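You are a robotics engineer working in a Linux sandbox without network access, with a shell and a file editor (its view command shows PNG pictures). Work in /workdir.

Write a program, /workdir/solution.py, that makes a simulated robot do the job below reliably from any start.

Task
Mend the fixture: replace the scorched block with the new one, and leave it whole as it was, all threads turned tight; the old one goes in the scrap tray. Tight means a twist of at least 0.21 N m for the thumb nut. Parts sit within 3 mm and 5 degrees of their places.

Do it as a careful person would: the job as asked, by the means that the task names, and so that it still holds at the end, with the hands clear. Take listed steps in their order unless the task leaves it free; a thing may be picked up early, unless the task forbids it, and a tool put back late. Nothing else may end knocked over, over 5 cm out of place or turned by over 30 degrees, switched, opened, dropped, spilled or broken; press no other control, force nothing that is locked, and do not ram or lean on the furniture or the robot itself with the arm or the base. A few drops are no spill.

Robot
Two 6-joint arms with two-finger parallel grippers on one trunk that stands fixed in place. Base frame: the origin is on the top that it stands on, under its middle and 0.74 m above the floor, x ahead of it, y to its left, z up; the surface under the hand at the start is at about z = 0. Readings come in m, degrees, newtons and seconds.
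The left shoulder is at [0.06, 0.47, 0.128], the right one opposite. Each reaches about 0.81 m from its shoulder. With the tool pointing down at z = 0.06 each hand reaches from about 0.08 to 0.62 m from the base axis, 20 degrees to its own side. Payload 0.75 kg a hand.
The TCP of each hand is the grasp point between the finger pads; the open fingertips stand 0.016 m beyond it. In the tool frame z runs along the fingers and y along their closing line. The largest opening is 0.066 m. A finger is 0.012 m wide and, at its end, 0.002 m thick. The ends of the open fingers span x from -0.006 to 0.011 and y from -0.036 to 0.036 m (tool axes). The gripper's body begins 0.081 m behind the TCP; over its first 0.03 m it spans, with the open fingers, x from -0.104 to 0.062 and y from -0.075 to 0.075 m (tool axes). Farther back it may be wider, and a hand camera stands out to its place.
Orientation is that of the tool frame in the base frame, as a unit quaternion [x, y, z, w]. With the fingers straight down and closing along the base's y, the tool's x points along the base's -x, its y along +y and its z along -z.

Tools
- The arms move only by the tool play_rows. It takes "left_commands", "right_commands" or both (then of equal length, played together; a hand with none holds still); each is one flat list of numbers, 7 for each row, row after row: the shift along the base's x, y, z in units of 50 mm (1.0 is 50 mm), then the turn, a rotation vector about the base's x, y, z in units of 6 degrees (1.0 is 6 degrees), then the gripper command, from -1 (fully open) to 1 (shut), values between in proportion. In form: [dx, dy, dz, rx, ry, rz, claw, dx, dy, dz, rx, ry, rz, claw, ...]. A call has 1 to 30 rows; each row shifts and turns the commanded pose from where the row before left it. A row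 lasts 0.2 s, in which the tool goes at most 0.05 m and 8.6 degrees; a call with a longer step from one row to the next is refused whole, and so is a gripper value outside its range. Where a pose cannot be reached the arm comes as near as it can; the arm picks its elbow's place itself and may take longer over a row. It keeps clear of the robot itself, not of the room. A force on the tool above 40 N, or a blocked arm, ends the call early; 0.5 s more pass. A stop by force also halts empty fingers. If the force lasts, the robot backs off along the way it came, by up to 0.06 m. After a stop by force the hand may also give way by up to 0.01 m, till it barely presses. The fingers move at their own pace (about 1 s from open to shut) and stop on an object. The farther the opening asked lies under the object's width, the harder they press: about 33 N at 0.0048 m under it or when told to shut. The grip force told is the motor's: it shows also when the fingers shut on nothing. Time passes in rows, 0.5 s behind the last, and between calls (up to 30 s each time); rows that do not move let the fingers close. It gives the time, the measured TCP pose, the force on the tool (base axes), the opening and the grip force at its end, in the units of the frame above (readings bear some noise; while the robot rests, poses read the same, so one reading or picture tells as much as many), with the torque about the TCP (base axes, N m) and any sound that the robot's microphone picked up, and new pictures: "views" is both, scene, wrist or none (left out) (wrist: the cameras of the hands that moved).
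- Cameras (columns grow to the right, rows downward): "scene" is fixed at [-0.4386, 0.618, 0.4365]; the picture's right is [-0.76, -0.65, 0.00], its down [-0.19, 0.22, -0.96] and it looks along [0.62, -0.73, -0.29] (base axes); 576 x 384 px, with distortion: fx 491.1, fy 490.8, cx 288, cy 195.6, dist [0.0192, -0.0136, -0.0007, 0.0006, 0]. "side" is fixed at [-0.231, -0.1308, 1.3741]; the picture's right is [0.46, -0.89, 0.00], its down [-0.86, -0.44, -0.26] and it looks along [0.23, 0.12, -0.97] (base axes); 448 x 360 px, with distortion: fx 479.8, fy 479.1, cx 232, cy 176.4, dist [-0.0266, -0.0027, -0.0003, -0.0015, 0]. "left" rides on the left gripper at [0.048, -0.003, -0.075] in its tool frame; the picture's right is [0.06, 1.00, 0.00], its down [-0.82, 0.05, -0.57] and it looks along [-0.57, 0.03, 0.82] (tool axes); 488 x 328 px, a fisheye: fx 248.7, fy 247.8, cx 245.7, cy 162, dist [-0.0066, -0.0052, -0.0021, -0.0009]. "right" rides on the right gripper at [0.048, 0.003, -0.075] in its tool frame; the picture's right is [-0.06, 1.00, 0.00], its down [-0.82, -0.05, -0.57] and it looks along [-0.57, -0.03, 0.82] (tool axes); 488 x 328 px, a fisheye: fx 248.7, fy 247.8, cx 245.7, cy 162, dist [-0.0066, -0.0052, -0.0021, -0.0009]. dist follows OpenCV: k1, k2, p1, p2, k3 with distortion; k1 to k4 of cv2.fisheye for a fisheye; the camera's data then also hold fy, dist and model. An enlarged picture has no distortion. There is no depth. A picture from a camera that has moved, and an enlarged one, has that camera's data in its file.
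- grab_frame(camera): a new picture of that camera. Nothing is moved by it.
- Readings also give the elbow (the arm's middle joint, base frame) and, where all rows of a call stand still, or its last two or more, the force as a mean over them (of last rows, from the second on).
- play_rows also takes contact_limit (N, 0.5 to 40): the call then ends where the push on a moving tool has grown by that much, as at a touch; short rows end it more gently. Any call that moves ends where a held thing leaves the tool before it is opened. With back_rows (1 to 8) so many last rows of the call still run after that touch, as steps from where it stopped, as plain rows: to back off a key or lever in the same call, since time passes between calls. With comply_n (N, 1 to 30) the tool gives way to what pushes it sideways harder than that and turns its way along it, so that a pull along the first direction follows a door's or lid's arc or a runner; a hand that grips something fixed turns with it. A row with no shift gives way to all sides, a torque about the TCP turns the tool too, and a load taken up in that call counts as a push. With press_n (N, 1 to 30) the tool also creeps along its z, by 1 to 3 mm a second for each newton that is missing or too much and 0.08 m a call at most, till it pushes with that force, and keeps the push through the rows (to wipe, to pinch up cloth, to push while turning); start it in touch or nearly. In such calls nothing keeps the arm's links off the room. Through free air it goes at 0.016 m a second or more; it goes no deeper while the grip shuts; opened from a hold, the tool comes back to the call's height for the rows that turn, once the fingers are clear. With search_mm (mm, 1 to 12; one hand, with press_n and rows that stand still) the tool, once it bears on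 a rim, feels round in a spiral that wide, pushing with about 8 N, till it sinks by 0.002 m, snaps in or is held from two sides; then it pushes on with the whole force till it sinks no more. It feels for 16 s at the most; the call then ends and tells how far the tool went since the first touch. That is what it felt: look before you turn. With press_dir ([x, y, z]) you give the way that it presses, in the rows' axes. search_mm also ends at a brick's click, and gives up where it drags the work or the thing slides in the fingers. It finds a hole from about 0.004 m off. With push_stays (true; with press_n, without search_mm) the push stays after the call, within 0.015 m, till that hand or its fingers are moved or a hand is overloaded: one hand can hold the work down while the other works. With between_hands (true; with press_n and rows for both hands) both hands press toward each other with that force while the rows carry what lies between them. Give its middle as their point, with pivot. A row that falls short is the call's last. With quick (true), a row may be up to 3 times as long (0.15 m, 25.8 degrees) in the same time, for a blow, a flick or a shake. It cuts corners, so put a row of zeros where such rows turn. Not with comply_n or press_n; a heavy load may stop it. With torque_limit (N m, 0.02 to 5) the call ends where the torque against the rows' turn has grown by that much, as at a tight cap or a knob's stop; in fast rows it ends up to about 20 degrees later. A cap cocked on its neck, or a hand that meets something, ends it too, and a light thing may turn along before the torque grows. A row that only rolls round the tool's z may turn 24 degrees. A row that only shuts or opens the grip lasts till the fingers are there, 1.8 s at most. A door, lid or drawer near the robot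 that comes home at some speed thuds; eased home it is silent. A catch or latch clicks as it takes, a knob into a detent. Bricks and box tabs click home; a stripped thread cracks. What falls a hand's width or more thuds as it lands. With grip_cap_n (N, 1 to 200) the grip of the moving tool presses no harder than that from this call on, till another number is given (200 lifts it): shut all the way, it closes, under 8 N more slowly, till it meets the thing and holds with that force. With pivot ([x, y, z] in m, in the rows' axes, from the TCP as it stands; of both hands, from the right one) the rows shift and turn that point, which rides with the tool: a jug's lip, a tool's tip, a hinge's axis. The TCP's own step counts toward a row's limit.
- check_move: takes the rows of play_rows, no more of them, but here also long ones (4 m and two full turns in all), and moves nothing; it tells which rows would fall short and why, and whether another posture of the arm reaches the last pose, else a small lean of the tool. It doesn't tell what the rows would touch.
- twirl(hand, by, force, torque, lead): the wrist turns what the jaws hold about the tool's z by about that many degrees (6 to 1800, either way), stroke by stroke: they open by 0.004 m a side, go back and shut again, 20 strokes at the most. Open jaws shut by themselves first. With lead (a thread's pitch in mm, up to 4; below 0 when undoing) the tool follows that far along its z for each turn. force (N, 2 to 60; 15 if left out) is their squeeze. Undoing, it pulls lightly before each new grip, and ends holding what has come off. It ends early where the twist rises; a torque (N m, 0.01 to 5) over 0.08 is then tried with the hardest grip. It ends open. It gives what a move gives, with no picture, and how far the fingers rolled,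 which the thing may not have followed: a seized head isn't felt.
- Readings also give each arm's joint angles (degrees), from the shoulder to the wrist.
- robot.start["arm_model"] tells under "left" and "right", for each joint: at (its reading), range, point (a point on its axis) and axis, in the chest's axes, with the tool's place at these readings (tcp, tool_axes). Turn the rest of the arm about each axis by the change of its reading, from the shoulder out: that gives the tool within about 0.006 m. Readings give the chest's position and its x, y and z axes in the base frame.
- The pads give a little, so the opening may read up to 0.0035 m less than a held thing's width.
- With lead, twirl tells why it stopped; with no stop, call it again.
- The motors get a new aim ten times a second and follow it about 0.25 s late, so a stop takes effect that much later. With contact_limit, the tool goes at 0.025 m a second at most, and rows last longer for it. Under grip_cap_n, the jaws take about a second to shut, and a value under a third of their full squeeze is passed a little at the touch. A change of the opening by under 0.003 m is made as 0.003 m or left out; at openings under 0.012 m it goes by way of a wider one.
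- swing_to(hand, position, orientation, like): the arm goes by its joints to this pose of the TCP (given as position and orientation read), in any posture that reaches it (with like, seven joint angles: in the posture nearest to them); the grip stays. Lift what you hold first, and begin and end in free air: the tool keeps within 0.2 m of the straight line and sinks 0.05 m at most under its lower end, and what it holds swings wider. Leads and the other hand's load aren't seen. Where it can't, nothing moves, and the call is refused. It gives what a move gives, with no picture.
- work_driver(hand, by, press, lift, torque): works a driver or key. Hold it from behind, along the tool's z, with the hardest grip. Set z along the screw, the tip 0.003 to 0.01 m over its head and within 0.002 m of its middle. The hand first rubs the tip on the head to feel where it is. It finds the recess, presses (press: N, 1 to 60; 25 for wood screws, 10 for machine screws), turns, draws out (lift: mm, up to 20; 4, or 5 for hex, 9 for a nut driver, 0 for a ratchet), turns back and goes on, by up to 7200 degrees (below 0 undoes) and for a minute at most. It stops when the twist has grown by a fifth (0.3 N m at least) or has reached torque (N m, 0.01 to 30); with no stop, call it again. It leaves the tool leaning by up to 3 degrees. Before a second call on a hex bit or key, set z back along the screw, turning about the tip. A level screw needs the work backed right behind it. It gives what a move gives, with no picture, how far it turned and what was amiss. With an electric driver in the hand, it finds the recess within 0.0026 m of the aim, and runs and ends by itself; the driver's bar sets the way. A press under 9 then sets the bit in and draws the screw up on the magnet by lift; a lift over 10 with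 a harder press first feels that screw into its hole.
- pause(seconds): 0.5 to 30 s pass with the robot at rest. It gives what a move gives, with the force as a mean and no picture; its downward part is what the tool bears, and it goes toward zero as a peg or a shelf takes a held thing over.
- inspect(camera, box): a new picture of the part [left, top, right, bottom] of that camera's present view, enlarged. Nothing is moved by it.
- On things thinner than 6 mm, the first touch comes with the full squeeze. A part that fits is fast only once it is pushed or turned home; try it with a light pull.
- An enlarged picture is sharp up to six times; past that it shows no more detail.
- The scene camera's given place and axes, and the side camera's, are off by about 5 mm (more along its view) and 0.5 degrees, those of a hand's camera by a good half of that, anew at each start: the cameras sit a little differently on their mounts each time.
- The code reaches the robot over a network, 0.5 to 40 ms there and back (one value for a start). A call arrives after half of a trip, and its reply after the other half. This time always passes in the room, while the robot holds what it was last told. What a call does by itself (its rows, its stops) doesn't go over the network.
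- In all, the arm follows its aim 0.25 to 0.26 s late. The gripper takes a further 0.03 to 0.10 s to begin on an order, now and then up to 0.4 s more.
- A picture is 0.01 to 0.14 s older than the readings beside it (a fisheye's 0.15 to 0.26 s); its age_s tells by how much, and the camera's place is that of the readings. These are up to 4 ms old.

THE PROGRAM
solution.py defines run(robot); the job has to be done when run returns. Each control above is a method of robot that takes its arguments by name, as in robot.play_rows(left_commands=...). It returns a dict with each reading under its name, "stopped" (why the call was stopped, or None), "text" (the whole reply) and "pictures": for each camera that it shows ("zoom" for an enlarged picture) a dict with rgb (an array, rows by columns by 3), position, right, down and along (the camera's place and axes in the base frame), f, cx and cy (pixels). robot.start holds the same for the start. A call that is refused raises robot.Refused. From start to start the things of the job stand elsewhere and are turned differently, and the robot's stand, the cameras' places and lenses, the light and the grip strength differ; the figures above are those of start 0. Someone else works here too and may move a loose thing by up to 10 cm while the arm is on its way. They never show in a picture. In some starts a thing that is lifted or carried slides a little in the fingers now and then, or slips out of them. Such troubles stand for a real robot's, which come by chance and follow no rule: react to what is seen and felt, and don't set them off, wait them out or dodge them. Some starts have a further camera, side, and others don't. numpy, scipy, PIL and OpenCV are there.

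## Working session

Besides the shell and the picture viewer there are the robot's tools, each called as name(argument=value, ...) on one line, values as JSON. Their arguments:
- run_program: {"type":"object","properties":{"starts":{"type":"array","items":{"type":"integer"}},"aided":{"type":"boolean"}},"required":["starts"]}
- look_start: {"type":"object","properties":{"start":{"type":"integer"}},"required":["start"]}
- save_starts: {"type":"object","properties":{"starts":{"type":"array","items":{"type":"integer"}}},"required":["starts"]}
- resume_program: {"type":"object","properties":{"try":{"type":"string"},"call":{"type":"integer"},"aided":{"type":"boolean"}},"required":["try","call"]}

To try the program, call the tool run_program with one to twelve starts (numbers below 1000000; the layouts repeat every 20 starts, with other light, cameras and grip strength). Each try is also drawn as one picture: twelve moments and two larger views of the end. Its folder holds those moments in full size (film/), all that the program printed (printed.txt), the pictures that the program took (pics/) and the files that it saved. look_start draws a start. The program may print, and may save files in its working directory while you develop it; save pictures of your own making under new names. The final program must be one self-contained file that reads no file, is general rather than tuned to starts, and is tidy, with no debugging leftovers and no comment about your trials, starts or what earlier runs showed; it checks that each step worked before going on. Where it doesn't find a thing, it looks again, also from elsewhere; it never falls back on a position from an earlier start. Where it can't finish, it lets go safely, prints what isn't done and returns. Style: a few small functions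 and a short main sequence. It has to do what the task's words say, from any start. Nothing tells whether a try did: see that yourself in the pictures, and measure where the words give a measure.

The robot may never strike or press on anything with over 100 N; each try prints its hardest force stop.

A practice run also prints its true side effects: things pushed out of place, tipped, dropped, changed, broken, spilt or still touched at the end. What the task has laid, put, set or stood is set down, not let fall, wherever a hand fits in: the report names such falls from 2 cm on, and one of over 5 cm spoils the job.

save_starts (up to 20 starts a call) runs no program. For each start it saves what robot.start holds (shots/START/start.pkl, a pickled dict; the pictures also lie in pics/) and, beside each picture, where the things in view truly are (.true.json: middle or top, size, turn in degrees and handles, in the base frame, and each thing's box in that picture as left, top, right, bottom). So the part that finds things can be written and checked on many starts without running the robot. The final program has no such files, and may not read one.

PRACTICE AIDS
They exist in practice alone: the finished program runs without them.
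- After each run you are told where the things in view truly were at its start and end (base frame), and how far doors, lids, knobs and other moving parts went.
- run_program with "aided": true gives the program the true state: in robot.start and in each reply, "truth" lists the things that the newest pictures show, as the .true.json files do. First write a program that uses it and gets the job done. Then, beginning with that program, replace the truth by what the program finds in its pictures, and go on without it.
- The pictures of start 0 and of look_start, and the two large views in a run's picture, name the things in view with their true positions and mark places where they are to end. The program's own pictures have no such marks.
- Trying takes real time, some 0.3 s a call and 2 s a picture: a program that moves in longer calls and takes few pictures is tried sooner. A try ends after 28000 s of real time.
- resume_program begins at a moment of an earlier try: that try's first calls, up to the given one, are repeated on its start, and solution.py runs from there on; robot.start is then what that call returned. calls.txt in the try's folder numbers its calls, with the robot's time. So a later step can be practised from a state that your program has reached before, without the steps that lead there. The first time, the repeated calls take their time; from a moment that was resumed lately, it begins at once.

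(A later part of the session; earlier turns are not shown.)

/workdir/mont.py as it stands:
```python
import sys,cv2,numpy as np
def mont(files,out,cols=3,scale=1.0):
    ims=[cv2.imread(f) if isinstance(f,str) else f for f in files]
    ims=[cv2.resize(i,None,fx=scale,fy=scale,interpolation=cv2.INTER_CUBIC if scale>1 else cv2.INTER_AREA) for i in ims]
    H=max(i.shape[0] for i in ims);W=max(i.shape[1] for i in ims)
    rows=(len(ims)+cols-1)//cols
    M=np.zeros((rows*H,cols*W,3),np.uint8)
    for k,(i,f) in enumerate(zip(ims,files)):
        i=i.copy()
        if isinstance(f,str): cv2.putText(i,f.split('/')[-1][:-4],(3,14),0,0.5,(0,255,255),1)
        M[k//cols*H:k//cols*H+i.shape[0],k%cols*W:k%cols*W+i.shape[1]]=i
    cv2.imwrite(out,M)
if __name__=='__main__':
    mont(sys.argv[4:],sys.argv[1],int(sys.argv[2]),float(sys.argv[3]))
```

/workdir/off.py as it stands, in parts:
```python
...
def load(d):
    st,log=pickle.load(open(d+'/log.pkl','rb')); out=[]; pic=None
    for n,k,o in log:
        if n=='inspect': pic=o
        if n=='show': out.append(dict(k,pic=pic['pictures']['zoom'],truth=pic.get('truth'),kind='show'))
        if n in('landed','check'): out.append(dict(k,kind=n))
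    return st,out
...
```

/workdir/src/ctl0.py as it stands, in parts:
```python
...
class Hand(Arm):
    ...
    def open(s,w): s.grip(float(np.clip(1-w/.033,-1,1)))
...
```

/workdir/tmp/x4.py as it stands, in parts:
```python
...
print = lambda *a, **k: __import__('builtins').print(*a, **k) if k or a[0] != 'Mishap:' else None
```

```bash
cd /workdir; cat p/c_vis.py
```

```text
# ---------------------------------------------------------------- seeing

class View:
    """A picture without distortion, the pose T of the camera that took it, and the fingers in it."""

    def __init__(self, picture, T, gain, fingers):
        self.image, self.fingers = (picture["rgb"] * gain).astype("f4"), fingers
        self.f, self.centre, self.T = picture["f"], np.array([picture["cx"], picture["cy"]]) - .5, T

    def project(self, points):
        p = (points - self.T[:3, 3]) @ self.T[:3, :3]
        return self.centre + self.f * p[..., :2] / np.maximum(p[..., 2:], MM)

    def rays(self, uv):
        return unit(np.c_[(uv - self.centre) / self.f, np.ones(len(uv))]) @ self.T[:3, :3].T

    def shows(self, uv):
        return ((uv > 3) & (uv < np.array(self.image.shape[1::-1]) - 4)).all(-1)


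def sample(image, uv, border=cv2.BORDER_REPLICATE):
    return cv2.remap(image, uv.astype("f4"), None, cv2.INTER_LINEAR, borderMode=border)


def cast(scene, eye, rays):
    """How far each ray goes into the model, and the colour that it meets."""
    depth, colour = np.full(len(rays), FAR), np.tile(np.array(TABLE, float), (len(rays), 1))
    for solids, T in scene:
        origin, ways = carry(inv(T), eye), rays @ T[:3, :3]
        for solid in solids:
            middle, normals = solid.middle - origin, solid.planes[:, :3]
            k = np.flatnonzero((ways @ middle) ** 2 > middle @ middle - solid.radius ** 2)
            if not len(k):
                continue
            slope = ways[k] @ normals.T + 1e-12
            t = -(normals @ origin + solid.planes[:, 3]) / slope
            enter, leave = np.where(slope < 0, t, -FAR), np.where(slope > 0, t, FAR).min(1)
            face, near = enter.argmax(1), enter.max(1)
            hit = (near > 0) & (near < leave) & (near < depth[k])
            depth[k[hit]] = near[hit]
            colour[k[hit]] = np.outer(.72 + .28 * normals[face[hit]] @ T[2, :3], solid.colour)
    return depth, colour


class Room:
    """A map of how high things stand on the table, and of the room between them at each height."""
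    CELL, CORNER, SHAPE = 2 * MM, np.array([-.36, -.66, 0]), (540, 660, 150)

    def __init__(self, scene):
        xs, ys, zs = (low + np.arange(n) * self.CELL for low, n in zip(self.CORNER, self.SHAPE))
        eye = np.array([.2, 0, FAR / 2])
        self.tops = np.maximum(eye[2] - cast(scene, eye, unit(grid(xs, ys) - eye))[0], 0).reshape(len(ys), -1).T
        self.layers = np.empty(self.SHAPE, "u1")
        for k, z in enumerate(zs):
            self.layers[..., k] = cv2.distanceTransform((self.tops < z).astype("u1"), cv2.DIST_L2, 3).clip(0, 255)

    def cells(self, points):
        return np.clip(((points - self.CORNER) / self.CELL).round().astype(int), 0, np.subtract(self.SHAPE, 1))

    def beside(self, points, shifts=np.zeros(3)):
        """The least room beside these points, for each shift of them."""
        steps = self.layers.strides
        offsets = (shifts / self.CELL).round().astype(int) @ steps
        return self.layers.take(np.add.outer(offsets, self.cells(points) @ steps), mode="clip").min(-1) * self.CELL

    def below(self, points):
        """The least room below these points."""
        return (points[:, 2] - self.tops[tuple(self.cells(points).T[:2])]).min()


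def outline(view, movers, others):
    """Points on the visible edges of the movers; for each, the way across the edge in the
    picture, the change of colour expected along that way, and whose edge it is."""
    marks = [np.concatenate([s.marks for s in solids]) @ T[:3, :3].T + np.outer([1, 0, 0, 0], T[:3, 3])
             for solids, T in movers]
    owner = np.repeat(np.arange(len(marks)), [len(m) for m in marks])
    X, step, n1, n2 = np.concatenate(marks).transpose(1, 0, 2)
    eye, uv = view.T[:3, 3], view.project(X)
    front1, front2 = ((eye - X) * n1).sum(1) > 0, ((eye - X) * n2).sum(1) > 0
    along = view.project(X + step) - uv
    edge = ((front1 != front2) | front1 & ((n1 * n2).sum(1) < .6)) & view.shows(uv)
    k = np.flatnonzero(np.diff(np.cumsum(edge * norm(along, axis=1)) // 3, prepend=0))
    across = unit(along[k])[:, ::-1] * [1, -1]
    beside = np.vstack([uv[k] + d * across for d in (0, .1, -.1, 1.5, -1.5)])
    depth, colour = cast(movers + others, eye, view.rays(beside))
    c = colour.reshape(5, -1, 3)
    jump = c[1] - c[2]
    alone = norm(c[3] - c[1], axis=1) + norm(c[4] - c[2], axis=1) + 1 < .4 * norm(jump, axis=1)
    good = alone & (depth[:len(k)] > norm(X[k] - eye, axis=1) - .3 * MM)
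    return X[k][good], across[good], jump[good], owner[k][good]


def edginess(change, jump):
    """How much a change of colour looks like the expected one. Shadows and shine may reverse the
    brightness, so the right hue counts alone, and so does any change between similar greys."""
    grey = jump.mean(-1, keepdims=True)
    hue = jump - grey
    doubt = 1 - np.abs(grey[..., 0]) / 90 - norm(hue, axis=-1) / 20
    otherwise = np.where(doubt > 0, doubt * norm(change, axis=-1), (change * unit(hue)).sum(-1))
    return np.maximum((change * unit(grey + 3 * hue)).sum(-1), otherwise)


def find_edges(view, uv, across, jump, reach):
    """How many pixels from each point its edge really lies, and how much to trust that."""
    s = np.arange(-reach - 1, reach + 1.1, .5)
    lines = uv[:, None] + s[:, None] * across[:, None]
    profile = sum(sample(view.image, lines + k * across[:, None, ::-1] * [1, -1]) for k in (-1, 0, 1)) / 3
    g = edginess(profile[:, 3:] - profile[:, :-3], jump[:, None])
    s, before, here, after = s[1:-4] + .75, g[:, :-2], g[:, 1:-1], g[:, 2:]
    peak = (here > before) & (here >= after)
    k = (peak * np.minimum(here, 50) * np.exp(-.7 * (s / reach) ** 2)).argmax(1)
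    a, b, c, found = (v[np.arange(len(k)), k] for v in (before, here, after, peak))
    found &= b > np.maximum(6, .08 * norm(jump, axis=1))
    return s[k] + .25 * np.clip((a - c) / (a - 2 * b + c - 1e-6), -1, 1), found * np.minimum(b / 30, 1)


def flow(view, points, pivot):
    """How the points move in the picture under each of the six small motions about the pivot."""
    moved = [view.project(carry(nudge(d * 1e-5, pivot), points)) for d in np.eye(6)]
    return (np.stack(moved, -1) - view.project(points)[..., None]) / 1e-5


def rough_fit(view, edges, pivot, sigma):
    """Search by ever narrower random draws for the motion that lays the edges on the picture."""
    rng = np.random.default_rng(0)
    some = rng.permutation(len(edges[0]))[:250]
    X, across, jump, _ = (v[some] for v in edges)
    uv, J, d, cov = view.project(X), flow(view, X, pivot), np.zeros(6), np.diag(1.5 * sigma ** 2)
    for _ in range(9):
        blur = np.sqrt(np.einsum("nik,kl,nil->", J, cov, J) / max(len(X), 1))
        if blur < 1.5:
            break
        w = np.clip(blur / 4, 1.5, 6)
        draws = np.vstack([d, rng.multivariate_normal(d, cov, 600)])
        image, at = cv2.GaussianBlur(view.image, (0, 0), w / 2), uv + (J @ draws.T).transpose(2, 0, 1)
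        change = sample(image, at + w * across) - sample(image, at - w * across)
        match = edginess(change, jump) / np.sqrt((change ** 2 + .16 * jump ** 2).sum(-1) + 400)
        best = draws[np.argsort(.004 * ((draws / sigma) ** 2).sum(1) - match.mean(1))[:20]]
        d, cov = best[:3].mean(0), .8 * np.cov(best.T) + .15 * cov
    return d


def fit(view, movers, others, pivot, sigma):
    """The motion that brings the movers to where the picture shows them, and the share of their
    edges that then match. All but the first may also shift a little by themselves."""
    sigmas = np.concatenate([sigma] + [spread(.3, .15, 0, .2)] * (len(movers) - 1))
    d = np.zeros((len(movers), 6))
    d[0] = rough_fit(view, outline(view, movers, others), pivot, sigma)
    for reach in (5, 3, 2):
        moved = [(solids, nudge(d[0], pivot) @ nudge(d[i] * (i > 0), T[:3, 3]) @ T)
                 for i, (solids, T) in enumerate(movers)]
        X, across, jump, owner = outline(view, moved, others)
        if len(X) < 12:
            return np.eye(4), 0.
        pivots = [pivot + d[0, :3]] + [T[:3, 3] for _, T in moved[1:]]
        A = np.hstack([np.einsum("ni,nik,n->nk", across, flow(view, X, p), (owner == i) | (i == 0))
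                       for i, p in enumerate(pivots)])
        offset, trust = find_edges(view, view.project(X), across, jump, reach)
        step = np.zeros(d.size)
        for tolerance in np.geomspace(reach, reach / 4, 5):
            W = A.T * trust / (1 + ((offset - A @ step) / tolerance) ** 2) ** 2
            step = solve(W @ A + np.diag(sigmas ** -2), W @ offset - d.ravel() / sigmas ** 2)
        d += step.reshape(-1, 6)
    view.__dict__.setdefault('last', []).append((view.project(X) + across * (A @ step)[:, None], offset - A @ step, trust))  #D
    return nudge(d[0], pivot), np.mean((trust > 0) & (np.abs(offset - A @ step) < 1))


def tint(rgb):
    """Colours as brightness and hue, measured from the table's."""
    return np.log((rgb + 15) / np.add(TABLE, 15)) @ np.array([[.33, 2, 0], [.33, -2, -2], [.33, 0, 2]])


def likeness(view, tints, scene, aims, shifts):
    """How alike the picture and the model look round the aims, for each shift of the model."""
    eye = view.T[:3, 3]
    rays = unit(aims - eye)
    depth, colour = cast(scene, eye, rays)
    points = eye + rays * np.minimum(depth, np.abs(eye[2] / rays[:, 2]))[:, None]
    seen = sample(tints, view.project(points + shifts[:, None]), cv2.BORDER_CONSTANT)
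    seen, wanted = (v - v.mean(-2, keepdims=True) for v in (seen, np.nan_to_num(tint(colour))))
    return 2 * (seen * wanted).sum((1, 2)) / ((seen ** 2).sum((1, 2)) + (wanted ** 2).sum() + 1e-6)


def misfit(difference):
    return np.log1p(((difference / [.15, .15, .15]) ** 2).sum(-1))


def novelty(view, scene):
    """The tints of the picture, and what is left of them when the scene is taken away."""
    n, near = len(view.image), np.ones((3, 3))
    rays = view.rays(grid(np.arange(2, n, 4), np.arange(2, n, 4))[:, :2])
    model = tint(cast(scene, view.T[:3, 3], rays)[1])
    model[cast(view.fingers, view.T[:3, 3], rays)[0] < 1] = np.nan
    low, high = (s * cv2.resize(cv2.dilate(np.nan_to_num(s * model, nan=9).reshape(n // 4, -1, 3), near), (n, n))
                 for s in SIDES)
    tints = tint(cv2.GaussianBlur(view.image, (0, 0), 1))
    bare = ((np.abs(low) + np.abs(high)).sum(2) < .01) & (misfit(tints) < 2)
    tints -= cv2.blur(tints * bare[..., None], (120, 120)) / (cv2.blur(1. * bare, (120, 120))[..., None] + .02)
    return tints, tints - np.clip(tints, low, high)


def likely_spots(view, scene, part):
    """Up to three spots that have the part's colour and size, where the scene has not."""
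    eye, (tints, rest) = view.T[:3, 3], novelty(view, scene)
    wanted = tint(part.solids[0].colour)
    unlike = np.min([misfit(tints - k * wanted) for k in (.6, .8, 1, 1.2)], 0)
    evidence = np.clip(misfit(rest) - unlike, 0, 1) / (1 + 4 * unlike ** 2 / (1 + misfit(wanted) ** 2))
    xs, ys = np.arange(-.18, .6, 2 * MM), np.arange(-.55, .55, 2 * MM)
    places = (grid(xs, ys) + part.middle).reshape(len(ys), -1, 3)
    plan = sample(evidence.astype("f4"), view.project(places), cv2.BORDER_CONSTANT)
    steps = np.arange(-50, 51) * 2 * MM
    score = np.zeros_like(plan)
    for a in range(0, 180, 15):
        out = (np.abs(grid(steps, steps) @ yaw(a)) - part.size)[:, :2].max(1).reshape(101, -1)
        inner, border = out < 0, np.abs(out - .012) < .004
        score = np.maximum(score, cv2.filter2D(plan, -1, inner / inner.sum() - border / border.sum()))
    score *= norm((places - eye)[..., :2], axis=2) < .4
    for least in (.05, .15, .15):
        k = np.unravel_index(score.argmax(), score.shape)
        way = places[k] - eye
        note('   spot %.2f' % score[k], mm(places[k]))  #D
        if score[k] > least:
            yield eye + unit(way) * min(cast(scene, eye, unit(way)[None])[0][0] - part.middle[2], norm(way))
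        score *= norm(places - places[k], axis=2) > 1.5 * part.size[1]


def likely_places(view, shape, size, turns, scene):
    """Up to three poses on the table at which the picture looks most like the shape."""
    tints = cv2.GaussianBlur(novelty(view, scene)[1].astype("f4").clip(-1.2, 1.2), (0, 0), 2.5)
    aims = np.random.default_rng(0).uniform([-1, -1, 0], 1, (250, 3)) * (1.2 * size + [.006, .006, 0])
    steps = np.linspace(-.04, .04, int(.24 / min(size[0], .03)), endpoint=False)
    shifts, found = grid(steps, steps), []
    for cell in grid(np.arange(-.14, .6, .08), np.arange(-.48, .49, .08)):
        if view.shows(view.project(cell + shifts)).any() and norm((cell - view.T[:3, 3])[:2]) < .5:
            for R in turns:
                T = pose(cell, R)
                score = likeness(view, tints, [(s, T @ S) for s, S in shape], carry(T, aims), shifts)
                found.append((score.max(), pose(cell + shifts[score.argmax()], R)))
    places = []
    view.scores = []  #D
    for score, T in sorted(found, key=lambda item: -item[0]):
        if score > .2 and all(norm((T - P)[:3, 3]) > size[1] for P in places):
            if len(places) < 3: note('   cand', mm(T[:3, 3]), round(heading(T)), '%.2f' % score); view.scores.append(score)  #D
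            places.append(T)
    return places[:3]


class Patch:
    """What a view shows round a place, beside what the known scene leads one to expect there."""

    def __init__(self, view, scene, middle, radius):
        steps = np.linspace(-radius, radius, 98)
        uv = view.project(middle + grid(steps, steps) @ view.T[:3, :3].T)
        self.eye, self.rays = view.T[:3, 3], view.rays(uv)
        depth, colour = cast(view.fingers + scene, self.eye, self.rays)
        self.depth, self.known = depth * view.shows(uv), tint(colour)
        self.seen = tint(sample(cv2.GaussianBlur(view.image, (0, 0), .3 + .3 * norm(uv[1] - uv[0])), uv[None])[0])
        self.seen -= np.nanmedian(np.vstack([self.seen - self.known, [0, 0, 0]]), 0).clip(-.15, .15)

    def painted(self, things, every=1):
        depth, colour = cast(things, self.eye, self.rays[::every])
        return np.where((depth < self.depth[::every])[:, None], tint(colour), self.known[::every])

    def colour_gain(self, things):
        """How much better the colours agree with these things added. What is too dark may be in shadow."""
        without, added = (misfit(d - np.minimum(d, 0) * [.4, 0, 0])
                          for d in self.seen[::4] - [self.known[::4], self.painted(things, 4)])
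        return np.nansum(without - added)

    def detail_gain(self, things):
        """How much better the fine pattern agrees with these things added, whatever its contrast."""
        layers = np.c_[self.seen, self.known, self.painted(things)].reshape(98, 98, 9)
        ripples = (cv2.GaussianBlur(layers, (3, 3), 1) - cv2.GaussianBlur(layers, (7, 7), 2.5)).reshape(-1, 3, 3) * [1, .5, .5]
        seen, without, added = (ripples / np.hypot(norm(ripples, axis=2), .025)[..., None]).transpose(1, 2, 0)
        return np.nansum(((added - without) * seen).sum(0) - .2 * (norm(added, axis=0) - norm(without, axis=0)))


def explain(patch, part, guesses, sigma, rng):
    """Search at random, from the best of these guesses on, for the pose that best explains the patch."""
    def tried(T):
        return patch.colour_gain([(part.solids, T)]), T
    gain, T = max(map(tried, guesses), key=first)
    for scale in np.geomspace(1, .12, 200):
        step = rng.normal(0, sigma) * scale * (rng.random(6) < .6)
        gain, T = max((gain, T), tried(nudge(step, carry(T, part.middle)) @ T), key=first)
    return T


def identify(view, scene, room, part, middle):
    """The pose of the part if it lies, anyhow, near that middle; otherwise None."""
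    def judged(T, sigma):
        D, match = fit(view, [(part.solids, T)], view.fingers + scene, carry(T, part.middle), sigma)
        T = D @ T
        gain = patch.detail_gain([(part.solids, T)])
        afloat = max(room.below(carry(T, part.points)), -part.foot(T))
        askew = 6 < slant(T[2, 2]) % 90 < 84
        return gain * match * (1 - .1 * askew) / (1 + (afloat / .025) ** 2), T, match, gain

    patch, rng, found = Patch(view, scene, middle, part.size[1] + .02), np.random.default_rng(0), []
    for lie in part.lies:
        guesses = [part.posed(rng.normal(middle, .005), yaw(a) @ lie) for a in range(0, 360, 6)]
        level = explain(patch, part, guesses, spread(9, 9, 0, 15), rng)
        found += [judged(level, spread(4, 6, .7, 6)),
                  judged(explain(patch, part, [level], spread(6, 6, 15, 10), rng), spread(3, 6, 5, 5))]
    best = max(found, key=first)[1]
    found += [judged(part.posed(carry(best, part.middle), best[:3, :3] @ turn(np.pi * axis)), spread(1, 2, 1, 1))
              for axis in np.eye(3)]
    _, T, match, gain = max(found, key=first)
    note(' identify', part.name, 'match %.2f gain %d' % (match, gain), mm(carry(T, part.middle)), 'tilt %d' % slant(T[2, 2]), 'from', mm(middle)); view.last = [(view.project(outline(view, [(part.solids, T)], view.fingers + scene)[0]), [0] * 9999, [1] * 9999)]  #D
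    return T if match > .5 and gain > 150 else None
```

```bash
cd /workdir; for s in 320 322 323 328 326; do echo == $s; grep SOFT runs/016_start$s/out.txt; cat runs/016_start$s/out.txt | awk '/DROP bridge/{p=1} p' | grep -v -e spot -e glide -e ' look ' -e 'TEXT stops' -e '====' | awk '/truth/ && !/bridge/ {next} {print}' | uniq -f2 | head -28 | cut -c1-130; done
```

```text
== 320
   0     0 SOFT 3.0
 810   989 DROP bridge 0.68 [236.2 121.6 186.5]
 811   990 TEXT heard: thud ; stops so far: 2, the hardest at 47 N
 813   993 MISHAP practice drop
 814   993     truth pressure bridge [0.294, 0.184, 0.018] -90.0 180 [0.0, 0.036]
 818   997  chosen left -15.000 [270.5 232.2 358.2] lean 14 heading 90 refused 11
 822  1001  identify bridge match 0.37 gain 52 [272.1 167.9 182.1] tilt 0 from [270.5 171.1 188.2]
 828  1007  identify bridge match 0.85 gain 659 [293.4 186.1   5.4] tilt 179 from [292. 190.  30.]
 830  1011  identify bridge match 0.14 gain -24 [147.   94.   33.5] tilt 111 from [152.7 120.3  70.9]
 832  1014  identify bridge match 0.25 gain 0 [290.4  58.4  21.7] tilt 8 from [292.  64.  30.]
 833  1014  chosen left 0.000 [293.4 201.1 185.4] lean 0 heading 90 refused 0
 837  1020  identify bridge match 0.87 gain 666 [294.3 187.4   5.1] tilt 175 from [293.4 186.1   5.4]
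 838  1020  chosen left -1.176 [293.5 185.   15.5] lean 4 heading 89 refused 0
 844  1028  measure bridge 0.82 moved [1.1 1.  0.5] [-0.1  2.5 -0. ] at [293.1 188.8  35.5]
 847  1030  measure bridge 0.69 moved [ 0.9  0.6 -0.1] [-0.1  1.   0. ] at [292.7 189.3  35.4]
 854  1039 MISHAP there is no room for the bridge
 855  1039     truth pressure bridge [0.289, 0.181, 0.173] -91.0 179 [0.155, 0.192]
 855  1039 MISHAP there is no room for the bridge
 856  1039     truth pressure bridge [0.289, 0.181, 0.174] -91.0 179 [0.156, 0.192]
 856  1039 MISHAP there is no room for the bridge
 857  1039     truth pressure bridge [0.29, 0.181, 0.175] -91.0 179 [0.157, 0.193]
 857  1039 MISHAP there is no room for the bridge
 858  1039     truth pressure bridge [0.29, 0.181, 0.176] -91.0 179 [0.157, 0.194]
 858  1039 MISHAP there is no room for the bridge
 859  1039     truth pressure bridge [0.29, 0.181, 0.176] -91.0 179 [0.158, 0.194]
 859  1039 MISHAP there is no room for the bridge
 860  1039     truth pressure bridge [0.29, 0.181, 0.176] -91.0 179 [0.158, 0.195]
 860  1039 RESULT FAILED bridge
 860  1039 FAILED there is no room for the bridge
== 322
   0     0 SOFT 3.0
 460   562 DROP bridge 0.96 [ -10.5 -175.8  187.9]
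 461   563 TEXT heard: thud
 463   566 MISHAP practice drop
 464   566     truth pressure bridge [-0.108, -0.171, 0.018] -101.0 180 [0.0, 0.036]
 468   571  chosen right -15.000 [ -19.8 -241.4  359.4] lean 14 heading -90 refused 7
 472   574  identify bridge match 0.09 gain -89 [ -39.8 -177.4  189.2] tilt 0 from [ -19.8 -180.3  189.4]
 478   580  identify bridge match 0.85 gain 688 [-113.6 -176.3    0.9] tilt 179 from [-108. -180.   30.]
 479   580  chosen right 0.000 [-113.6 -191.3  180.9] lean 0 heading -90 refused 0
 483   586  identify bridge match 0.88 gain 623 [-111.9 -176.9    2.1] tilt 177 from [-113.6 -176.3    0.9]
 484   586  chosen right -1.182 [-111.8 -174.5   12.5] lean 2 heading -100 refused 0
 490   594  measure bridge 0.81 moved [ 1.4 -0.1  0.8] [ 0.3  2.1 -0.1] at [-111.7 -177.1   32.9]
 493   596  measure bridge 0.68 moved [0.7 0.3 0.5] [-0.2  0.3 -0. ] at [-112.1 -176.6   33.4]
 500   605 MISHAP there is no room for the bridge
 501   605     truth pressure bridge [-0.111, -0.17, 0.178] -101.0 179 [0.16, 0.197]
 501   605 MISHAP there is no room for the bridge
 502   605     truth pressure bridge [-0.111, -0.17, 0.179] -101.0 179 [0.16, 0.198]
 502   605 MISHAP there is no room for the bridge
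 503   605     truth pressure bridge [-0.111, -0.17, 0.18] -101.0 179 [0.161, 0.198]
 503   605 MISHAP there is no room for the bridge
 504   605     truth pressure bridge [-0.111, -0.17, 0.18] -101.0 179 [0.161, 0.199]
 504   605 MISHAP there is no room for the bridge
 505   605     truth pressure bridge [-0.111, -0.17, 0.18] -101.0 179 [0.162, 0.199]
 505   605 MISHAP there is no room for the bridge
 506   605     truth pressure bridge [-0.111, -0.17, 0.181] -101.0 179 [0.162, 0.2]
 506   605 RESULT FAILED bridge
 506   605 FAILED there is no room for the bridge
 509   625     truth pressure bridge [0.176, -0.349, 0.3] -91.0 178 [0.279, 0.32]
== 323
   0     0 SOFT 2.0
 423   523 DROP bridge 0.74 [237.3 283.9 187.5]
 424   525 TEXT heard: thud
 426   528 MISHAP practice drop
 427   528     truth pressure bridge [0.318, 0.378, 0.018] -32.0 180 [0.0, 0.036]
 431   532  chosen left -15.000 [227.8 428.8 361.2] lean 14 heading 89 refused 12
 435   535  identify bridge match 0.22 gain 0 [331.9 331.3 228.2] tilt 0 from [260.4 381.1 190.1]
 441   540  identify bridge match 0.78 gain 542 [319.6 382.    4.4] tilt 179 from [318. 386.  30.]
 442   540  chosen left 0.000 [319.6 397.  184.4] lean 0 heading 90 refused 0
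 446   546  identify bridge match 0.66 gain 573 [320.4 380.4   4.4] tilt 179 from [319.6 382.    4.4]
 447   546  chosen left -1.951 [322.5 379.   15.2] lean 0 heading 147 refused 1
 453   555  measure bridge 0.83 moved [-0.  -0.6  0.1] [ 0.3 -1.5 -0.3] at [320.3 379.5  34.5]
 456   558  measure bridge 0.67 moved [-1.2 -0.2  0.3] [-0.3 -0.8 -0. ] at [320.  379.5  34.8]
 460   564 MISHAP there is no room for the bridge
 461   564     truth pressure bridge [0.318, 0.379, 0.176] -32.0 180 [0.158, 0.195]
 461   564 MISHAP there is no room for the bridge
 462   564     truth pressure bridge [0.318, 0.379, 0.177] -32.0 180 [0.159, 0.195]
 462   564 MISHAP there is no room for the bridge
 463   564     truth pressure bridge [0.318, 0.378, 0.178] -32.0 180 [0.16, 0.196]
 463   564 MISHAP there is no room for the bridge
 464   564     truth pressure bridge [0.318, 0.378, 0.178] -32.0 180 [0.16, 0.196]
 464   564 MISHAP there is no room for the bridge
 465   564     truth pressure bridge [0.318, 0.378, 0.178] -32.0 180 [0.16, 0.197]
 465   564 MISHAP there is no room for the bridge
 466   564     truth pressure bridge [0.318, 0.378, 0.179] -32.0 180 [0.16, 0.197]
 466   564 RESULT FAILED bridge
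 466   564 FAILED there is no room for the bridge
 469   583     truth pressure bridge [0.167, 0.353, 0.302] -90.0 180 [0.284, 0.321]
== 328
   0     0 SOFT 6.0
 356   467 DROP bridge 0.61 [219.6 142.6 185.8]
 359   472 MISHAP practice drop
 360   472     truth pressure bridge [0.255, 0.173, 0.018] -65.0 180 [0.0, 0.036]
 364   476  chosen left -15.000 [283.2 277.8 360.2] lean 14 heading 90 refused 10
 368   479  identify bridge match 0.47 gain 53 [281.6 197.  138.7] tilt 34 from [250.5 230.1 189.1]
 374   485  identify bridge match 0.75 gain 660 [255.6 167.1   6.6] tilt 179 from [258. 174.  30.]
 376   489  identify bridge match 0.55 gain 126 [243.7 181.6  -8.2] tilt 32 from [200. 286.  30.]
 377   489  chosen left 0.000 [255.6 182.1 186.6] lean 0 heading 90 refused 0
 381   494  identify bridge match 0.88 gain 657 [255.9 168.7   6.1] tilt 179 from [255.6 167.1   6.6]
 382   494  chosen left -1.226 [257.  166.6  16.9] lean 0 heading 114 refused 0
 388   503  measure bridge 0.82 moved [-0.5  0.5 -0.4] [ 0.5 -1.8  0.1] at [255.7 169.5  35.8]
 391   506  measure bridge 0.69 moved [-0.5  0.   0.2] [ 0.2 -1.3  0.1] at [256.2 169.8  36. ]
 398   514 MISHAP there is no room for the bridge
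 399   514     truth pressure bridge [0.263, 0.18, 0.173] -65.0 180 [0.155, 0.191]
 399   514 MISHAP there is no room for the bridge
 400   514     truth pressure bridge [0.263, 0.18, 0.174] -65.0 180 [0.155, 0.192]
 400   514 MISHAP there is no room for the bridge
 401   514     truth pressure bridge [0.263, 0.18, 0.174] -65.0 180 [0.156, 0.192]
 401   514 MISHAP there is no room for the bridge
 402   514     truth pressure bridge [0.263, 0.18, 0.174] -65.0 180 [0.156, 0.193]
 402   514 MISHAP there is no room for the bridge
 403   514     truth pressure bridge [0.263, 0.18, 0.175] -65.0 180 [0.156, 0.193]
 403   514 MISHAP there is no room for the bridge
 404   514     truth pressure bridge [0.263, 0.18, 0.175] -65.0 180 [0.156, 0.193]
 404   514 RESULT FAILED bridge
 404   514 FAILED there is no room for the bridge
 407   528     truth pressure bridge [0.171, 0.357, 0.297] -89.0 179 [0.278, 0.317]
== 326
   0     0 SOFT 3.0
 405   527 DROP bridge 0.44 [235.1 164.2 187.2]
 408   532 MISHAP practice drop
 409   532     truth pressure bridge [0.355, 0.209, 0.025] -73.0 120 [0.0, 0.049]
 413   536  chosen left 0.000 [251.4 275.6 369.2] lean 0 heading 90 refused 0
 417   540  identify bridge match 0.08 gain -84 [251.3 248.9 133.7] tilt 179 from [251.4 260.6 189.2]
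 423   545  identify bridge match 0.02 gain -41 [129.7 211.  -53.6] tilt 72 from [160. 224.  30.]
 433   554  identify bridge match 0.04 gain -144 [115.5 264.3  12.1] tilt 97 from [ 88. 276.  30.]
 439   560  identify bridge match 0.26 gain 204 [ 226.7 -188.1   98. ] tilt 78 from [ 226.  -179.6   31.8]
 445   567  identify bridge match 0.19 gain 98 [ 228.8 -257.6   43.3] tilt 0 from [ 226. -266.   30.]
 451   575  identify bridge match 0.19 gain -39 [134.1 245.   16.2] tilt 50 from [112.2 253.1  52.1]
 457   584  identify bridge match 0.29 gain 164 [170.  236.6  44.1] tilt 34 from [172. 224.  30.]
 462   592  identify bridge match 0.34 gain 63 [272.1  51.4  52. ] tilt 89 from [269.6  52.5  74.6]
 468   598  identify bridge match 0.59 gain 194 [180.2  62.   79.7] tilt 0 from [175.7  61.1  74.4]
 470   602  identify bridge match 0.00 gain -44 [107.5 127.5 -86.8] tilt 72 from [148. 182.  30.]
 471   602  chosen left 0.000 [180.2  77.  259.7] lean 0 heading 90 refused 0
 475   608  identify bridge match 0.00 gain 0 [184.6  38.6  29.2] tilt 0 from [180.2  62.   79.7]
 477   612  chosen left -4.000 [241.8 272.1 369.2] lean 0 heading 130 refused 1
 481   615  identify bridge match 0.08 gain -99 [262.5 258.  153.1] tilt 89 from [251.4 260.6 189.2]
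 489   623  identify bridge match 0.24 gain 176 [ 224.2 -259.5   68.2] tilt 0 from [ 223.6 -284.7   32.1]
 495   629  identify bridge match 0.26 gain 176 [ 224.3 -264.6   65. ] tilt 16 from [ 225.6 -284.7   32.1]
 501   636  identify bridge match 0.12 gain 68 [ 208.2 -289.1   73.9] tilt 41 from [ 223.2 -284.1   32.5]
 507   643  identify bridge match 0.42 gain 191 [ 228.3 -242.4   76.8] tilt 42 from [ 225.9 -287.3   33.2]
 513   650  identify bridge match 0.66 gain 59 [160.3  52.1  35.8] tilt 89 from [175.4  23.7  72.5]
 523   662  identify bridge match 0.25 gain 285 [ 235.3 -242.5   48.7] tilt 49 from [ 222.7 -284.1   31.5]
 528   671  identify bridge match 0.17 gain 202 [ 240.7 -255.3   80.3] tilt 45 from [ 224. -278.   30.]
 530   674  identify bridge match 0.39 gain 30 [258.4  46.7  31.5] tilt 90 from [265.2  34.7  72.6]
 536   681  identify bridge match 0.40 gain 172 [162.6  49.5  43.1] tilt 90 from [175.4  32.5  72.4]
 538   684  identify bridge match 0.27 gain 176 [ 230.3 -225.8   78.8] tilt 68 from [ 226.  -279.6   30.8]
```

```bash
cd /workdir; awk '$1>=156 && $1<=176' runs/016_start320/out.txt | cut -c1-150; awk '$1>=270 && $1<=283' runs/016_start320/out.txt | cut -c1-150; ls runs/016_start320 | awk '/^[ds]0(16|17|27|28)/' | tr '\n' ' '; python3 mont.py tmp/m.png 3 0.8 runs/016_start320/d0156.jpg runs/016_start320/d0164.jpg runs/016_start320/d0167.jpg runs/016_start320/s0174.jpg runs/016_start320/d0280.jpg runs/016_start320/s0282.jpg
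```

```text
 156   214  identify nut match 0.59 gain 165 [-5.7 70.1 22.1] tilt 87 from [-4.3 67.6 16.6]
 158   214  chosen left -1.973 [-4.6 73.3 25.4] lean 13 heading -111 refused 1
 160   224    glide [  2.2  -2.2 -21.1] miss [-0.6  0.1  2.8] z 178.3 F [-0.6, -4.4, 1.4]
 162   227    glide [  0.1  -2.7 -73.4] miss [-0.1  0.   0. ] z 104.7 F [-0.3, 0.1, 2.1]
 164   228  measure nut 0.65 moved [ 1.7 -1.  -2.2] [-0.1 -0.2 -0.7] at [-14.2  73.   19.5]
 165   229    glide [  1.8  -1.4 -56.8] miss [-1.4  0.2  0.9] z 48.4 F [0.4, -1.1, 1.7]
 167   230  measure nut 0.68 moved [ 1.  -0.  -1.7] [0. 0. 0.] at [-13.3  72.9  17.8]
 168   232    glide [  1.1  -6.1 -26.6] miss [1.2 1.9 1.3] z 22.8 F [0.3, 2.8, 5.3]
 169   232    glide [-1.2 -1.9 -1.3] miss [ 0.7  1.9 -1.3] z 20.2 F [0.2, 3.1, 3.5]
 170   233    glide [-0.7 -1.9  1.3] miss [ 0.7  1.8 -1.3] z 20.2 F [0.9, 3.3, 2.4]
 171   234    glide [-0.7 -1.8  1.3] miss [ 0.7  1.7 -1.3] z 20.2 F [0.8, 5.0, 2.7]
 172   235    glide [-0.7 -1.7  1.3] miss [ 0.7  1.7 -1.3] z 20.2 F [-0.2, 5.1, 2.1]
 173   236 MISHAP the fingers have missed the nut
 173   236 ===== mishap left nut
 174   236     truth thumb nut [-0.001, 0.06, 0.015] 69.0 90 [0.0, 0.03]
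 174   236     truth thumb nut [0.17, -0.058, 0.134] -90.0 0 [0.126, 0.143]
 270   356  identify nut match 0.68 gain 187 [-0.5 66.7 15.7] tilt 90 from [-3.1 68.9 18.2]
 271   356  chosen left -2.268 [ 0.9 70.1 18.7] lean 18 heading -111 refused 0
 273   366    glide [-21.9  27.8  -8.5] miss [-2.   1.7 -7.4] z 166.8 F [0.1, -4.7, 0.1]
 275   369    glide [  0.6  -4.7 -69.3] miss [-1.2 -1.  -9.1] z 88.4 F [-0.3, -0.5, 1.6]
 277   370  measure nut 0.60 moved [ 0.9  1.4 -2.1] [-0.  -0.1  0.2] at [-9.8 72.2 13.6]
 278   372    glide [  2.    2.4 -47.7] miss [-0.7  0.1 -9.1] z 31.3 F [1.3, -0.1, 2.0]
 280   373  measure nut 0.58 moved [ 0.9 -0.1  0.7] [-0.  -0.   0.4] at [-9.  72.1 14.3]
 281   374 STOPPED stopped in row 3 (left hand): the force on the tool passed its limit at 47 N (the readings are from after the stop); the commanded 
 281   374    glide [ -1.3  -7.4 -13.8] miss [ 1.5  5.8 -0.9] z 16.4 F [-0.6, 0.5, 3.8]
 281   374 MISHAP stopped in row 3 (left hand): the force on the tool passed its limit at 47 N (the readings are from after the stop); the commanded p
 281   374 ===== mishap left nut
 282   374     truth thumb nut [-0.001, 0.06, 0.015] 69.0 90 [0.0, 0.03]
 282   374     truth thumb nut [0.17, -0.058, 0.134] -90.0 0 [0.126, 0.143]
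 283   376 TEXT stops so far: 1, the hardest at 47 N
 283   376    glide [  0.    0.  158.4] miss [-0.4  1.1 -0.5] z 174.3 F [-0.5, -0.9, -4.0]
d0164.jpg d0167.jpg d0270.jpg d0277.jpg d0280.jpg d0289.jpg s0174.jpg s0282.jpg 
```

View /workdir/tmp/m.png

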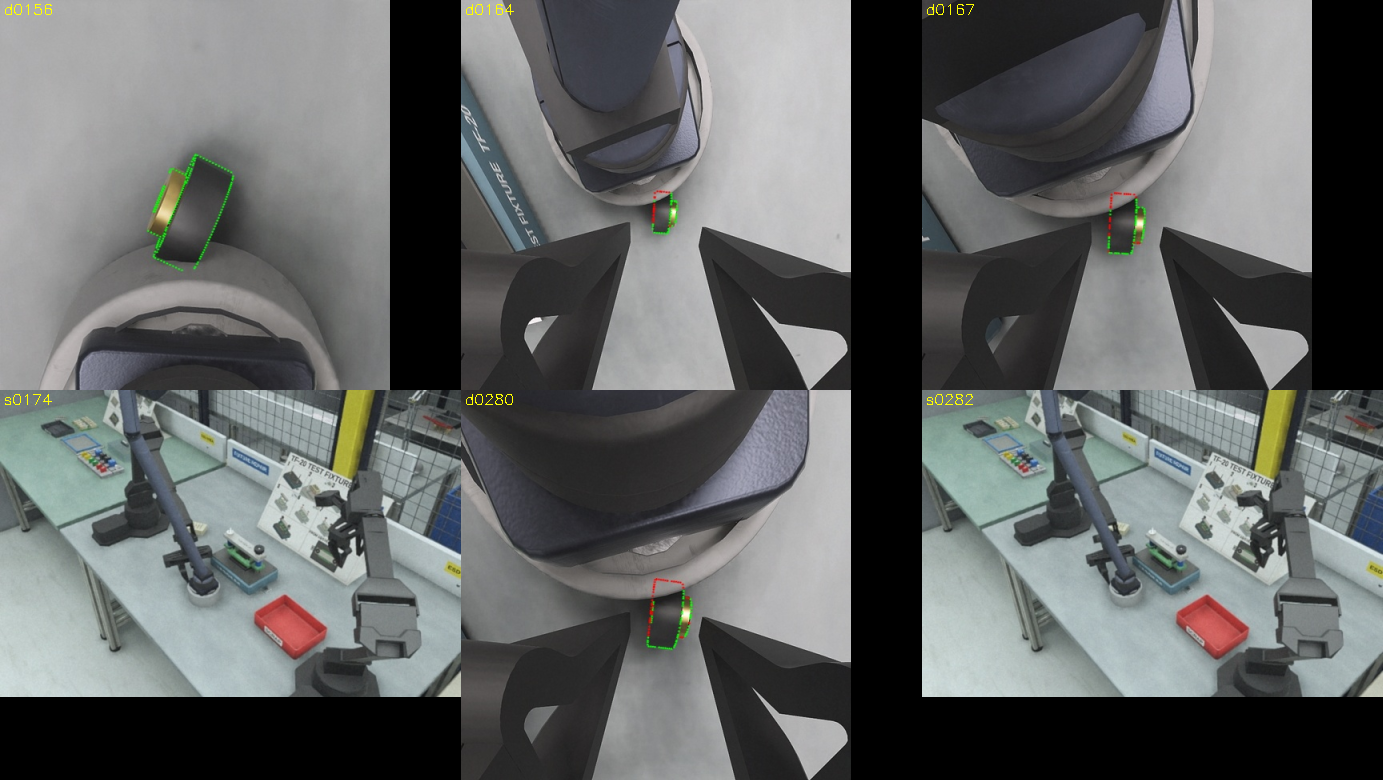

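```bash
cd /workdir; awk '$1>=252 && $1<=272' runs/016_start320/out.txt | grep -v -e spot -e identify| cut -c1-350; python3 - <<'E'
import pickle
st,log=pickle.load(open('runs/016_start320/log.pkl','rb'))
for name,k,o in log:
    if k.get('n') in (173,262,263,267,268) and o: print(name,k['n'],o['text'][:900],'\n')
E
grep -h -o 'TEXT.*' runs/01[4-6]*/out.txt | sed 's/[0-9.]\+/N/g' | sort | uniq -c | sort -rn | head -20 | cut -c1-330
```

```text
 253   337    glide [431.3  35.6  35.3] miss [ 1.6  2.8 -9.3] z 290.7 F [-4.2, 2.1, -4.8]
 262   349    glide [ -22.1 -182.7   18.6] miss [-14.9  19.6 -30.8] z 279.2 F [-3.5, 3.4, -0.9]
 262   349 MISHAP the left arm has fallen short
 262   349 ===== mishap left nut
 263   349     truth thumb nut [-0.001, 0.06, 0.015] 69.0 90 [0.0, 0.03]
 263   349     truth thumb nut [0.17, -0.058, 0.134] -90.0 0 [0.126, 0.143]
 266   351  chosen left -15.000 [ 30.1  50.7 194.8] lean 14 heading 89 refused 1
 268   355    glide [-315.   -48.8  -84.3] miss [ -3.3   1.7 -12.3] z 182.6 F [-0.7, 5.9, -3.4]
 271   356  chosen left -2.268 [ 0.9 70.1 18.7] lean 18 heading -111 refused 0
play_rows 173 t: 236.0
left_position: [0.0079, 0.0725, 0.0171]
left_orientation: [-0.583, 0.807, -0.061, -0.075]
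left_force: [0.2, 4.9, 1.6]
left_mean force: [1.23, 4.33, 1.42]
left_torque: [0.02, -0.03, 0.01]
left_gripper_width: 0.0167
left_gripper_force: 33.1
left_joint angles: [96.7, 14.2, 0.0, 115.4, 2.6, 39.4, 166.5]
left_elbow: [0.045, 0.34, 0.4041]
right_position: [0.1697, -0.3464, 0.3001]
right_orientation: [-0.703, 0.711, 0.01, 0.016]
right_force: [0.2, -0.4, 1.5]
right_mean force: [0.33, -0.05, -0.21]
right_torque: [-0.03, -0.03, 0.0]
right_gripper_width: 0.0659
right_gripper_force: 0.0
right_joint angles: [47.3, -35.7, 0.0, 107.6, 1.0, 106.2, -41.9]
right_elbow: [-0.026, -0.5629, 0.4058]
left joints allow a turn about the tool's z of: [0.0, -10.0]
chest position: [-0.0, 0.0002, 0.128]
chest axes: [[1.0, 0.0, 0.0], [0.0, 1.0, 0.0], [0.0, 0.0, 1.0]] 

play_rows 262 t: 349.4
left_position: [0.3483, 0.0992, 0.2775]
left_orientation: [-0.06, 0.998, 0.015, -0.005]
left_force: [-3.5, 3.4, -0.9]
left_torque: [0.05, 0.09, -0.02]
left_gripper_width: 0.0657
left_gripper_force: 0.1
left_joint angles: [52.3, 29.5, 0.0, 37.4, -0.5, 114.8, 58.9]
left_elbow: [0.182, 0.312, 0.3601]
right_position: [0.1697, -0.3464, 0.3001]
right_orientation: [-0.703, 0.711, 0.01, 0.016]
right_force: [0.8, -1.0, -1.3]
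right_torque: [0.01, -0.03, -0.02]
right_gripper_width: 0.0659
right_gripper_force: 0.0
right_joint angles: [47.3, -35.7, 0.0, 107.6, 1.0, 106.2, -41.8]
right_elbow: [-0.026, -0.5629, 0.4058]
left joints allow a turn about the tool's z of: [230.0, -110.0]
chest position: [-0.0, 0.0002, 0.128]
chest axes: [[1.0, 0.0, 0.0], [0.0, 1.0, 0.0], [0.0, 0.0, 1.0]] 

grab_frame 263 taken 

check_move 267 every row is in reach 

play_rows 268 t: 355.3
left_position: [0.0332, 0.0509, 0.1827]
left_orientation: [0.656, 0.74, 0.011, -0.145]
left_force: [-0.7, 5.9, -3.4]
left_torque: [-0.17, -0.08, 0.06]
left_gripper_width: 0.0657
left_gripper_force: 0.1
left_joint angles: [88.4, 20.6, 0.0, 72.1, 11.4, 99.7, 5.9]
left_elbow: [0.0651, 0.3089, 0.3881]
right_position: [0.1697, -0.3464, 0.3001]
right_orientation: [-0.703, 0.711, 0.01, 0.016]
right_force: [0.3, -0.7, 0.4]
right_torque: [0.01, -0.01, 0.01]
right_gripper_width: 0.0659
right_gripper_force: 0.1
right_joint angles: [47.3, -35.7, 0.0, 107.6, 1.0, 106.2, -41.8]
right_elbow: [-0.026, -0.5629, 0.4058]
left joints allow a turn about the tool's z of: [60.0, -170.0]
chest position: [-0.0, 0.0002, 0.128]
chest axes: [[1.0, 0.0, 0.0], [0.0, 1.0, 0.0], [0.0, 0.0, 1.0]] 

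    360 TEXT stops so far: N, the hardest at N N
    121 TEXT taken
    104 TEXT heard: thud
      8 TEXT heard: thud, thud
      2 TEXT heard: thud ; stops so far: N, the hardest at N N
```

```bash
cd /workdir; cat > tr.py <<'E'
import pickle,sys
st,log=pickle.load(open(sys.argv[1]+'/log.pkl','rb'))
last={}
for name,k,o in log:
    if o and o.get('truth'):
        for t in o['truth']:
            if any(s in t['name'] for s in sys.argv[2:]) and t.get('centre'):
                v=(t['centre'],t.get('yaw'),t.get('tilt')); l=last.get(t['name'])
                if not l or max(abs(a-b) for a,b in zip(l[0],v[0]))>.0025: print(k.get('n'),t['name'],v); last[t['name']]=v
E
python3 tr.py runs/016_start323 leaf; python3 tr.py runs/016_start326 tray leaf;  python3 tr.py runs/016_start328 new; grep 'spot leaf' runs/016_start32[36]/out.txt; awk '$1>=440 && $1<=460' runs/016_start323/out.txt | grep glide
```

```text
1 leaflet ([0.396, 0.111, 0.133], -102.0, 0)
424 leaflet ([0.424, 0.101, 0.133], -110.0, 0)
1 scrap tray ([0.316, -0.247, 0.023], -92.0, 0)
1 leaflet ([0.495, 0.108, 0.133], -72.0, 0)
250 scrap tray ([0.317, -0.25, 0.023], -92.0, 0)
344 scrap tray ([0.317, -0.253, 0.023], -91.0, 0)
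352 scrap tray ([0.318, -0.256, 0.023], -91.0, 0)
1 new block ([0.141, 0.233, 0.016], 21.0, 0)
357 new block ([0.137, 0.237, 0.016], 26.0, 0)
runs/016_start323/out.txt:  26    36  spot leaflet 0.67 [399.5 110.4   9.1] -12
runs/016_start326/out.txt:  26    36  spot leaflet 0.43 [482.6 101.4   0.8] 17
 444   545    glide [  91.7  -31.9 -178.3] miss [ 1.8 -1.1  0.3] z 184.7 F [0.7, 0.3, 1.2]
 449   552    glide [  0.9 -17.2  -9.7] miss [ 0.7 -0.1 -0.1] z 174.1 F [-0.3, -0.3, 1.6]
 451   554    glide [ -0.9   0.2 -78. ] miss [ 0.8 -0.9  0.6] z 95.8 F [0.2, -0.2, 1.6]
 454   557    glide [  0.1   0.3 -55. ] miss [ 0.3 -0.7  1.1] z 41.4 F [1.1, -0.2, 1.5]
 457   559    glide [ -0.8   0.5 -25.6] miss [ 1.3 -0.2 -0.2] z 15.4 F [1.9, -0.7, 2.5]
 458   560    glide [-1.3  0.2  0.2] miss [ 0.5  0.2 -0. ] z 15.6 F [2.3, -0.7, -2.4]
 460   564    glide [  0.    0.  159.7] miss [-0.8  0.5 -2.3] z 172.9 F [0.9, 0.4, -4.7]
```

```bash
cd /workdir; cat ed.py; cat t34.py; python3 - <<'E'
import pickle,numpy as np
st,log=pickle.load(open('runs/016_start320/log.pkl','rb'))
print(st['arm_model']['left']['range'])
E
```

```text
def sub(f,a,b):
    f='/workdir/p/'+f; s=open(f).read(); assert s.count(a)==1,(f,s.count(a),a); open(f,'w').write(s.replace(a,b))
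def between(f,a,b,new):
    f='/workdir/p/'+f; s=open(f).read(); i=s.index(a); j=s.index(b,i) if b else len(s); open(f,'w').write(s[:i]+new+s[j:])
from off import *
import json
from multiprocessing import Pool
class Fake:
    Refused=KeyError
    def __init__(s,st): s.start=st
    def check_move(s,**k): return dict(text='every row is in reach')
Hand.retire=lambda s:None; Hand.rise=lambda s:None
def setup(n):
    st=pickle.load(open(f'shots/{n}/start.pkl','rb')); tr={}
    for f in glob.glob(f'shots/{n}/pics/*.true.json'):
        j=json.load(open(f)); tr.update({t['name']:t for t in (j['things'] if isinstance(j,dict) else j)})
    parts=[]; H=[Hand(Fake(st),k,parts) for k in('left','right')]; H[0].other,H[1].other=H[::-1]
    for h in H: h.q=h.line(h.T,h.home,h.q,.03)[-1]
    P=lambda k:pose([*tr[k]['centre'][:2],0],yaw(tr[k]['yaw']+90)); place=P('nest plate')
    old,*stack=[Part(name, place @ pose([0, y * MM, z * MM]), True) for name, y, z in STACK]
    new,tray,leaf,rb=Part('new block',old.seat),Part('tray'),Part('leaflet'),Part('robot'); new.T,tray.T,leaf.T,rb.T=P('new block'),P('scrap tray'),P('leaflet') if 'leaflet' in tr else None,np.eye(4)
    parts+=[Part('fixture',place,True),old,*stack,new,tray,leaf,rb]; return H,parts,stack
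def job(n):
    global note
    H,parts,stack=setup(n); log=[]
    import off; off.note=lambda *a: log.append('%s%d/%d'%(a[1][0],float(a[2])*1e3,int(a[5].split()[1])))
    for p in stack:
        if p.long: h=able(H,p)[0]; p.berth=free_place(h,p,inv(h.gripping(p,np.eye(4))),h)
    log.clear()
    for p in stack[::-1]:
        h=able(H,p)[0]; h.tried=[]; p.mounted=False; p.T=None; p.T=free_place(h,p,inv(h.gripping(p,np.eye(4))),h)
    im=cv2.applyColorMap((np.sqrt(Room(bodies(parts)).tops/.3).clip(0,1)*255).astype('u1'),cv2.COLORMAP_TURBO)[50:420,60:540][::-1,::-1].copy(); log.append('|')
    for p in [parts[-4]]+stack:
        h=able(H,p)[0] if p in stack else H[0]; h.tried=[]; t0=time.time(); w=h.choose(ways_to_grip(h,p,Room(bodies(parts,p)))); log[-1]+='' if w and w[-1] else '!!'; p.T=p.seat
    cv2.putText(im,str(n),(5,30),0,1,(255,255,255),2)
    return '%d '%n+' '.join(log)+' %.1fs'%(time.time()-t0),im
if __name__=='__main__':
    with Pool(2) as p: R=p.map(job,range(20))
    for r in R: print(r[0])
    sheet([r[1] for r in R],5,.65)
[[-175.0, 175.0], [-104.0, 70.0], [0.0, 0.0], [2.0, 178.0], [-175.0, 175.0], [-105.0, 126.0], [-175.0, 175.0]]
```

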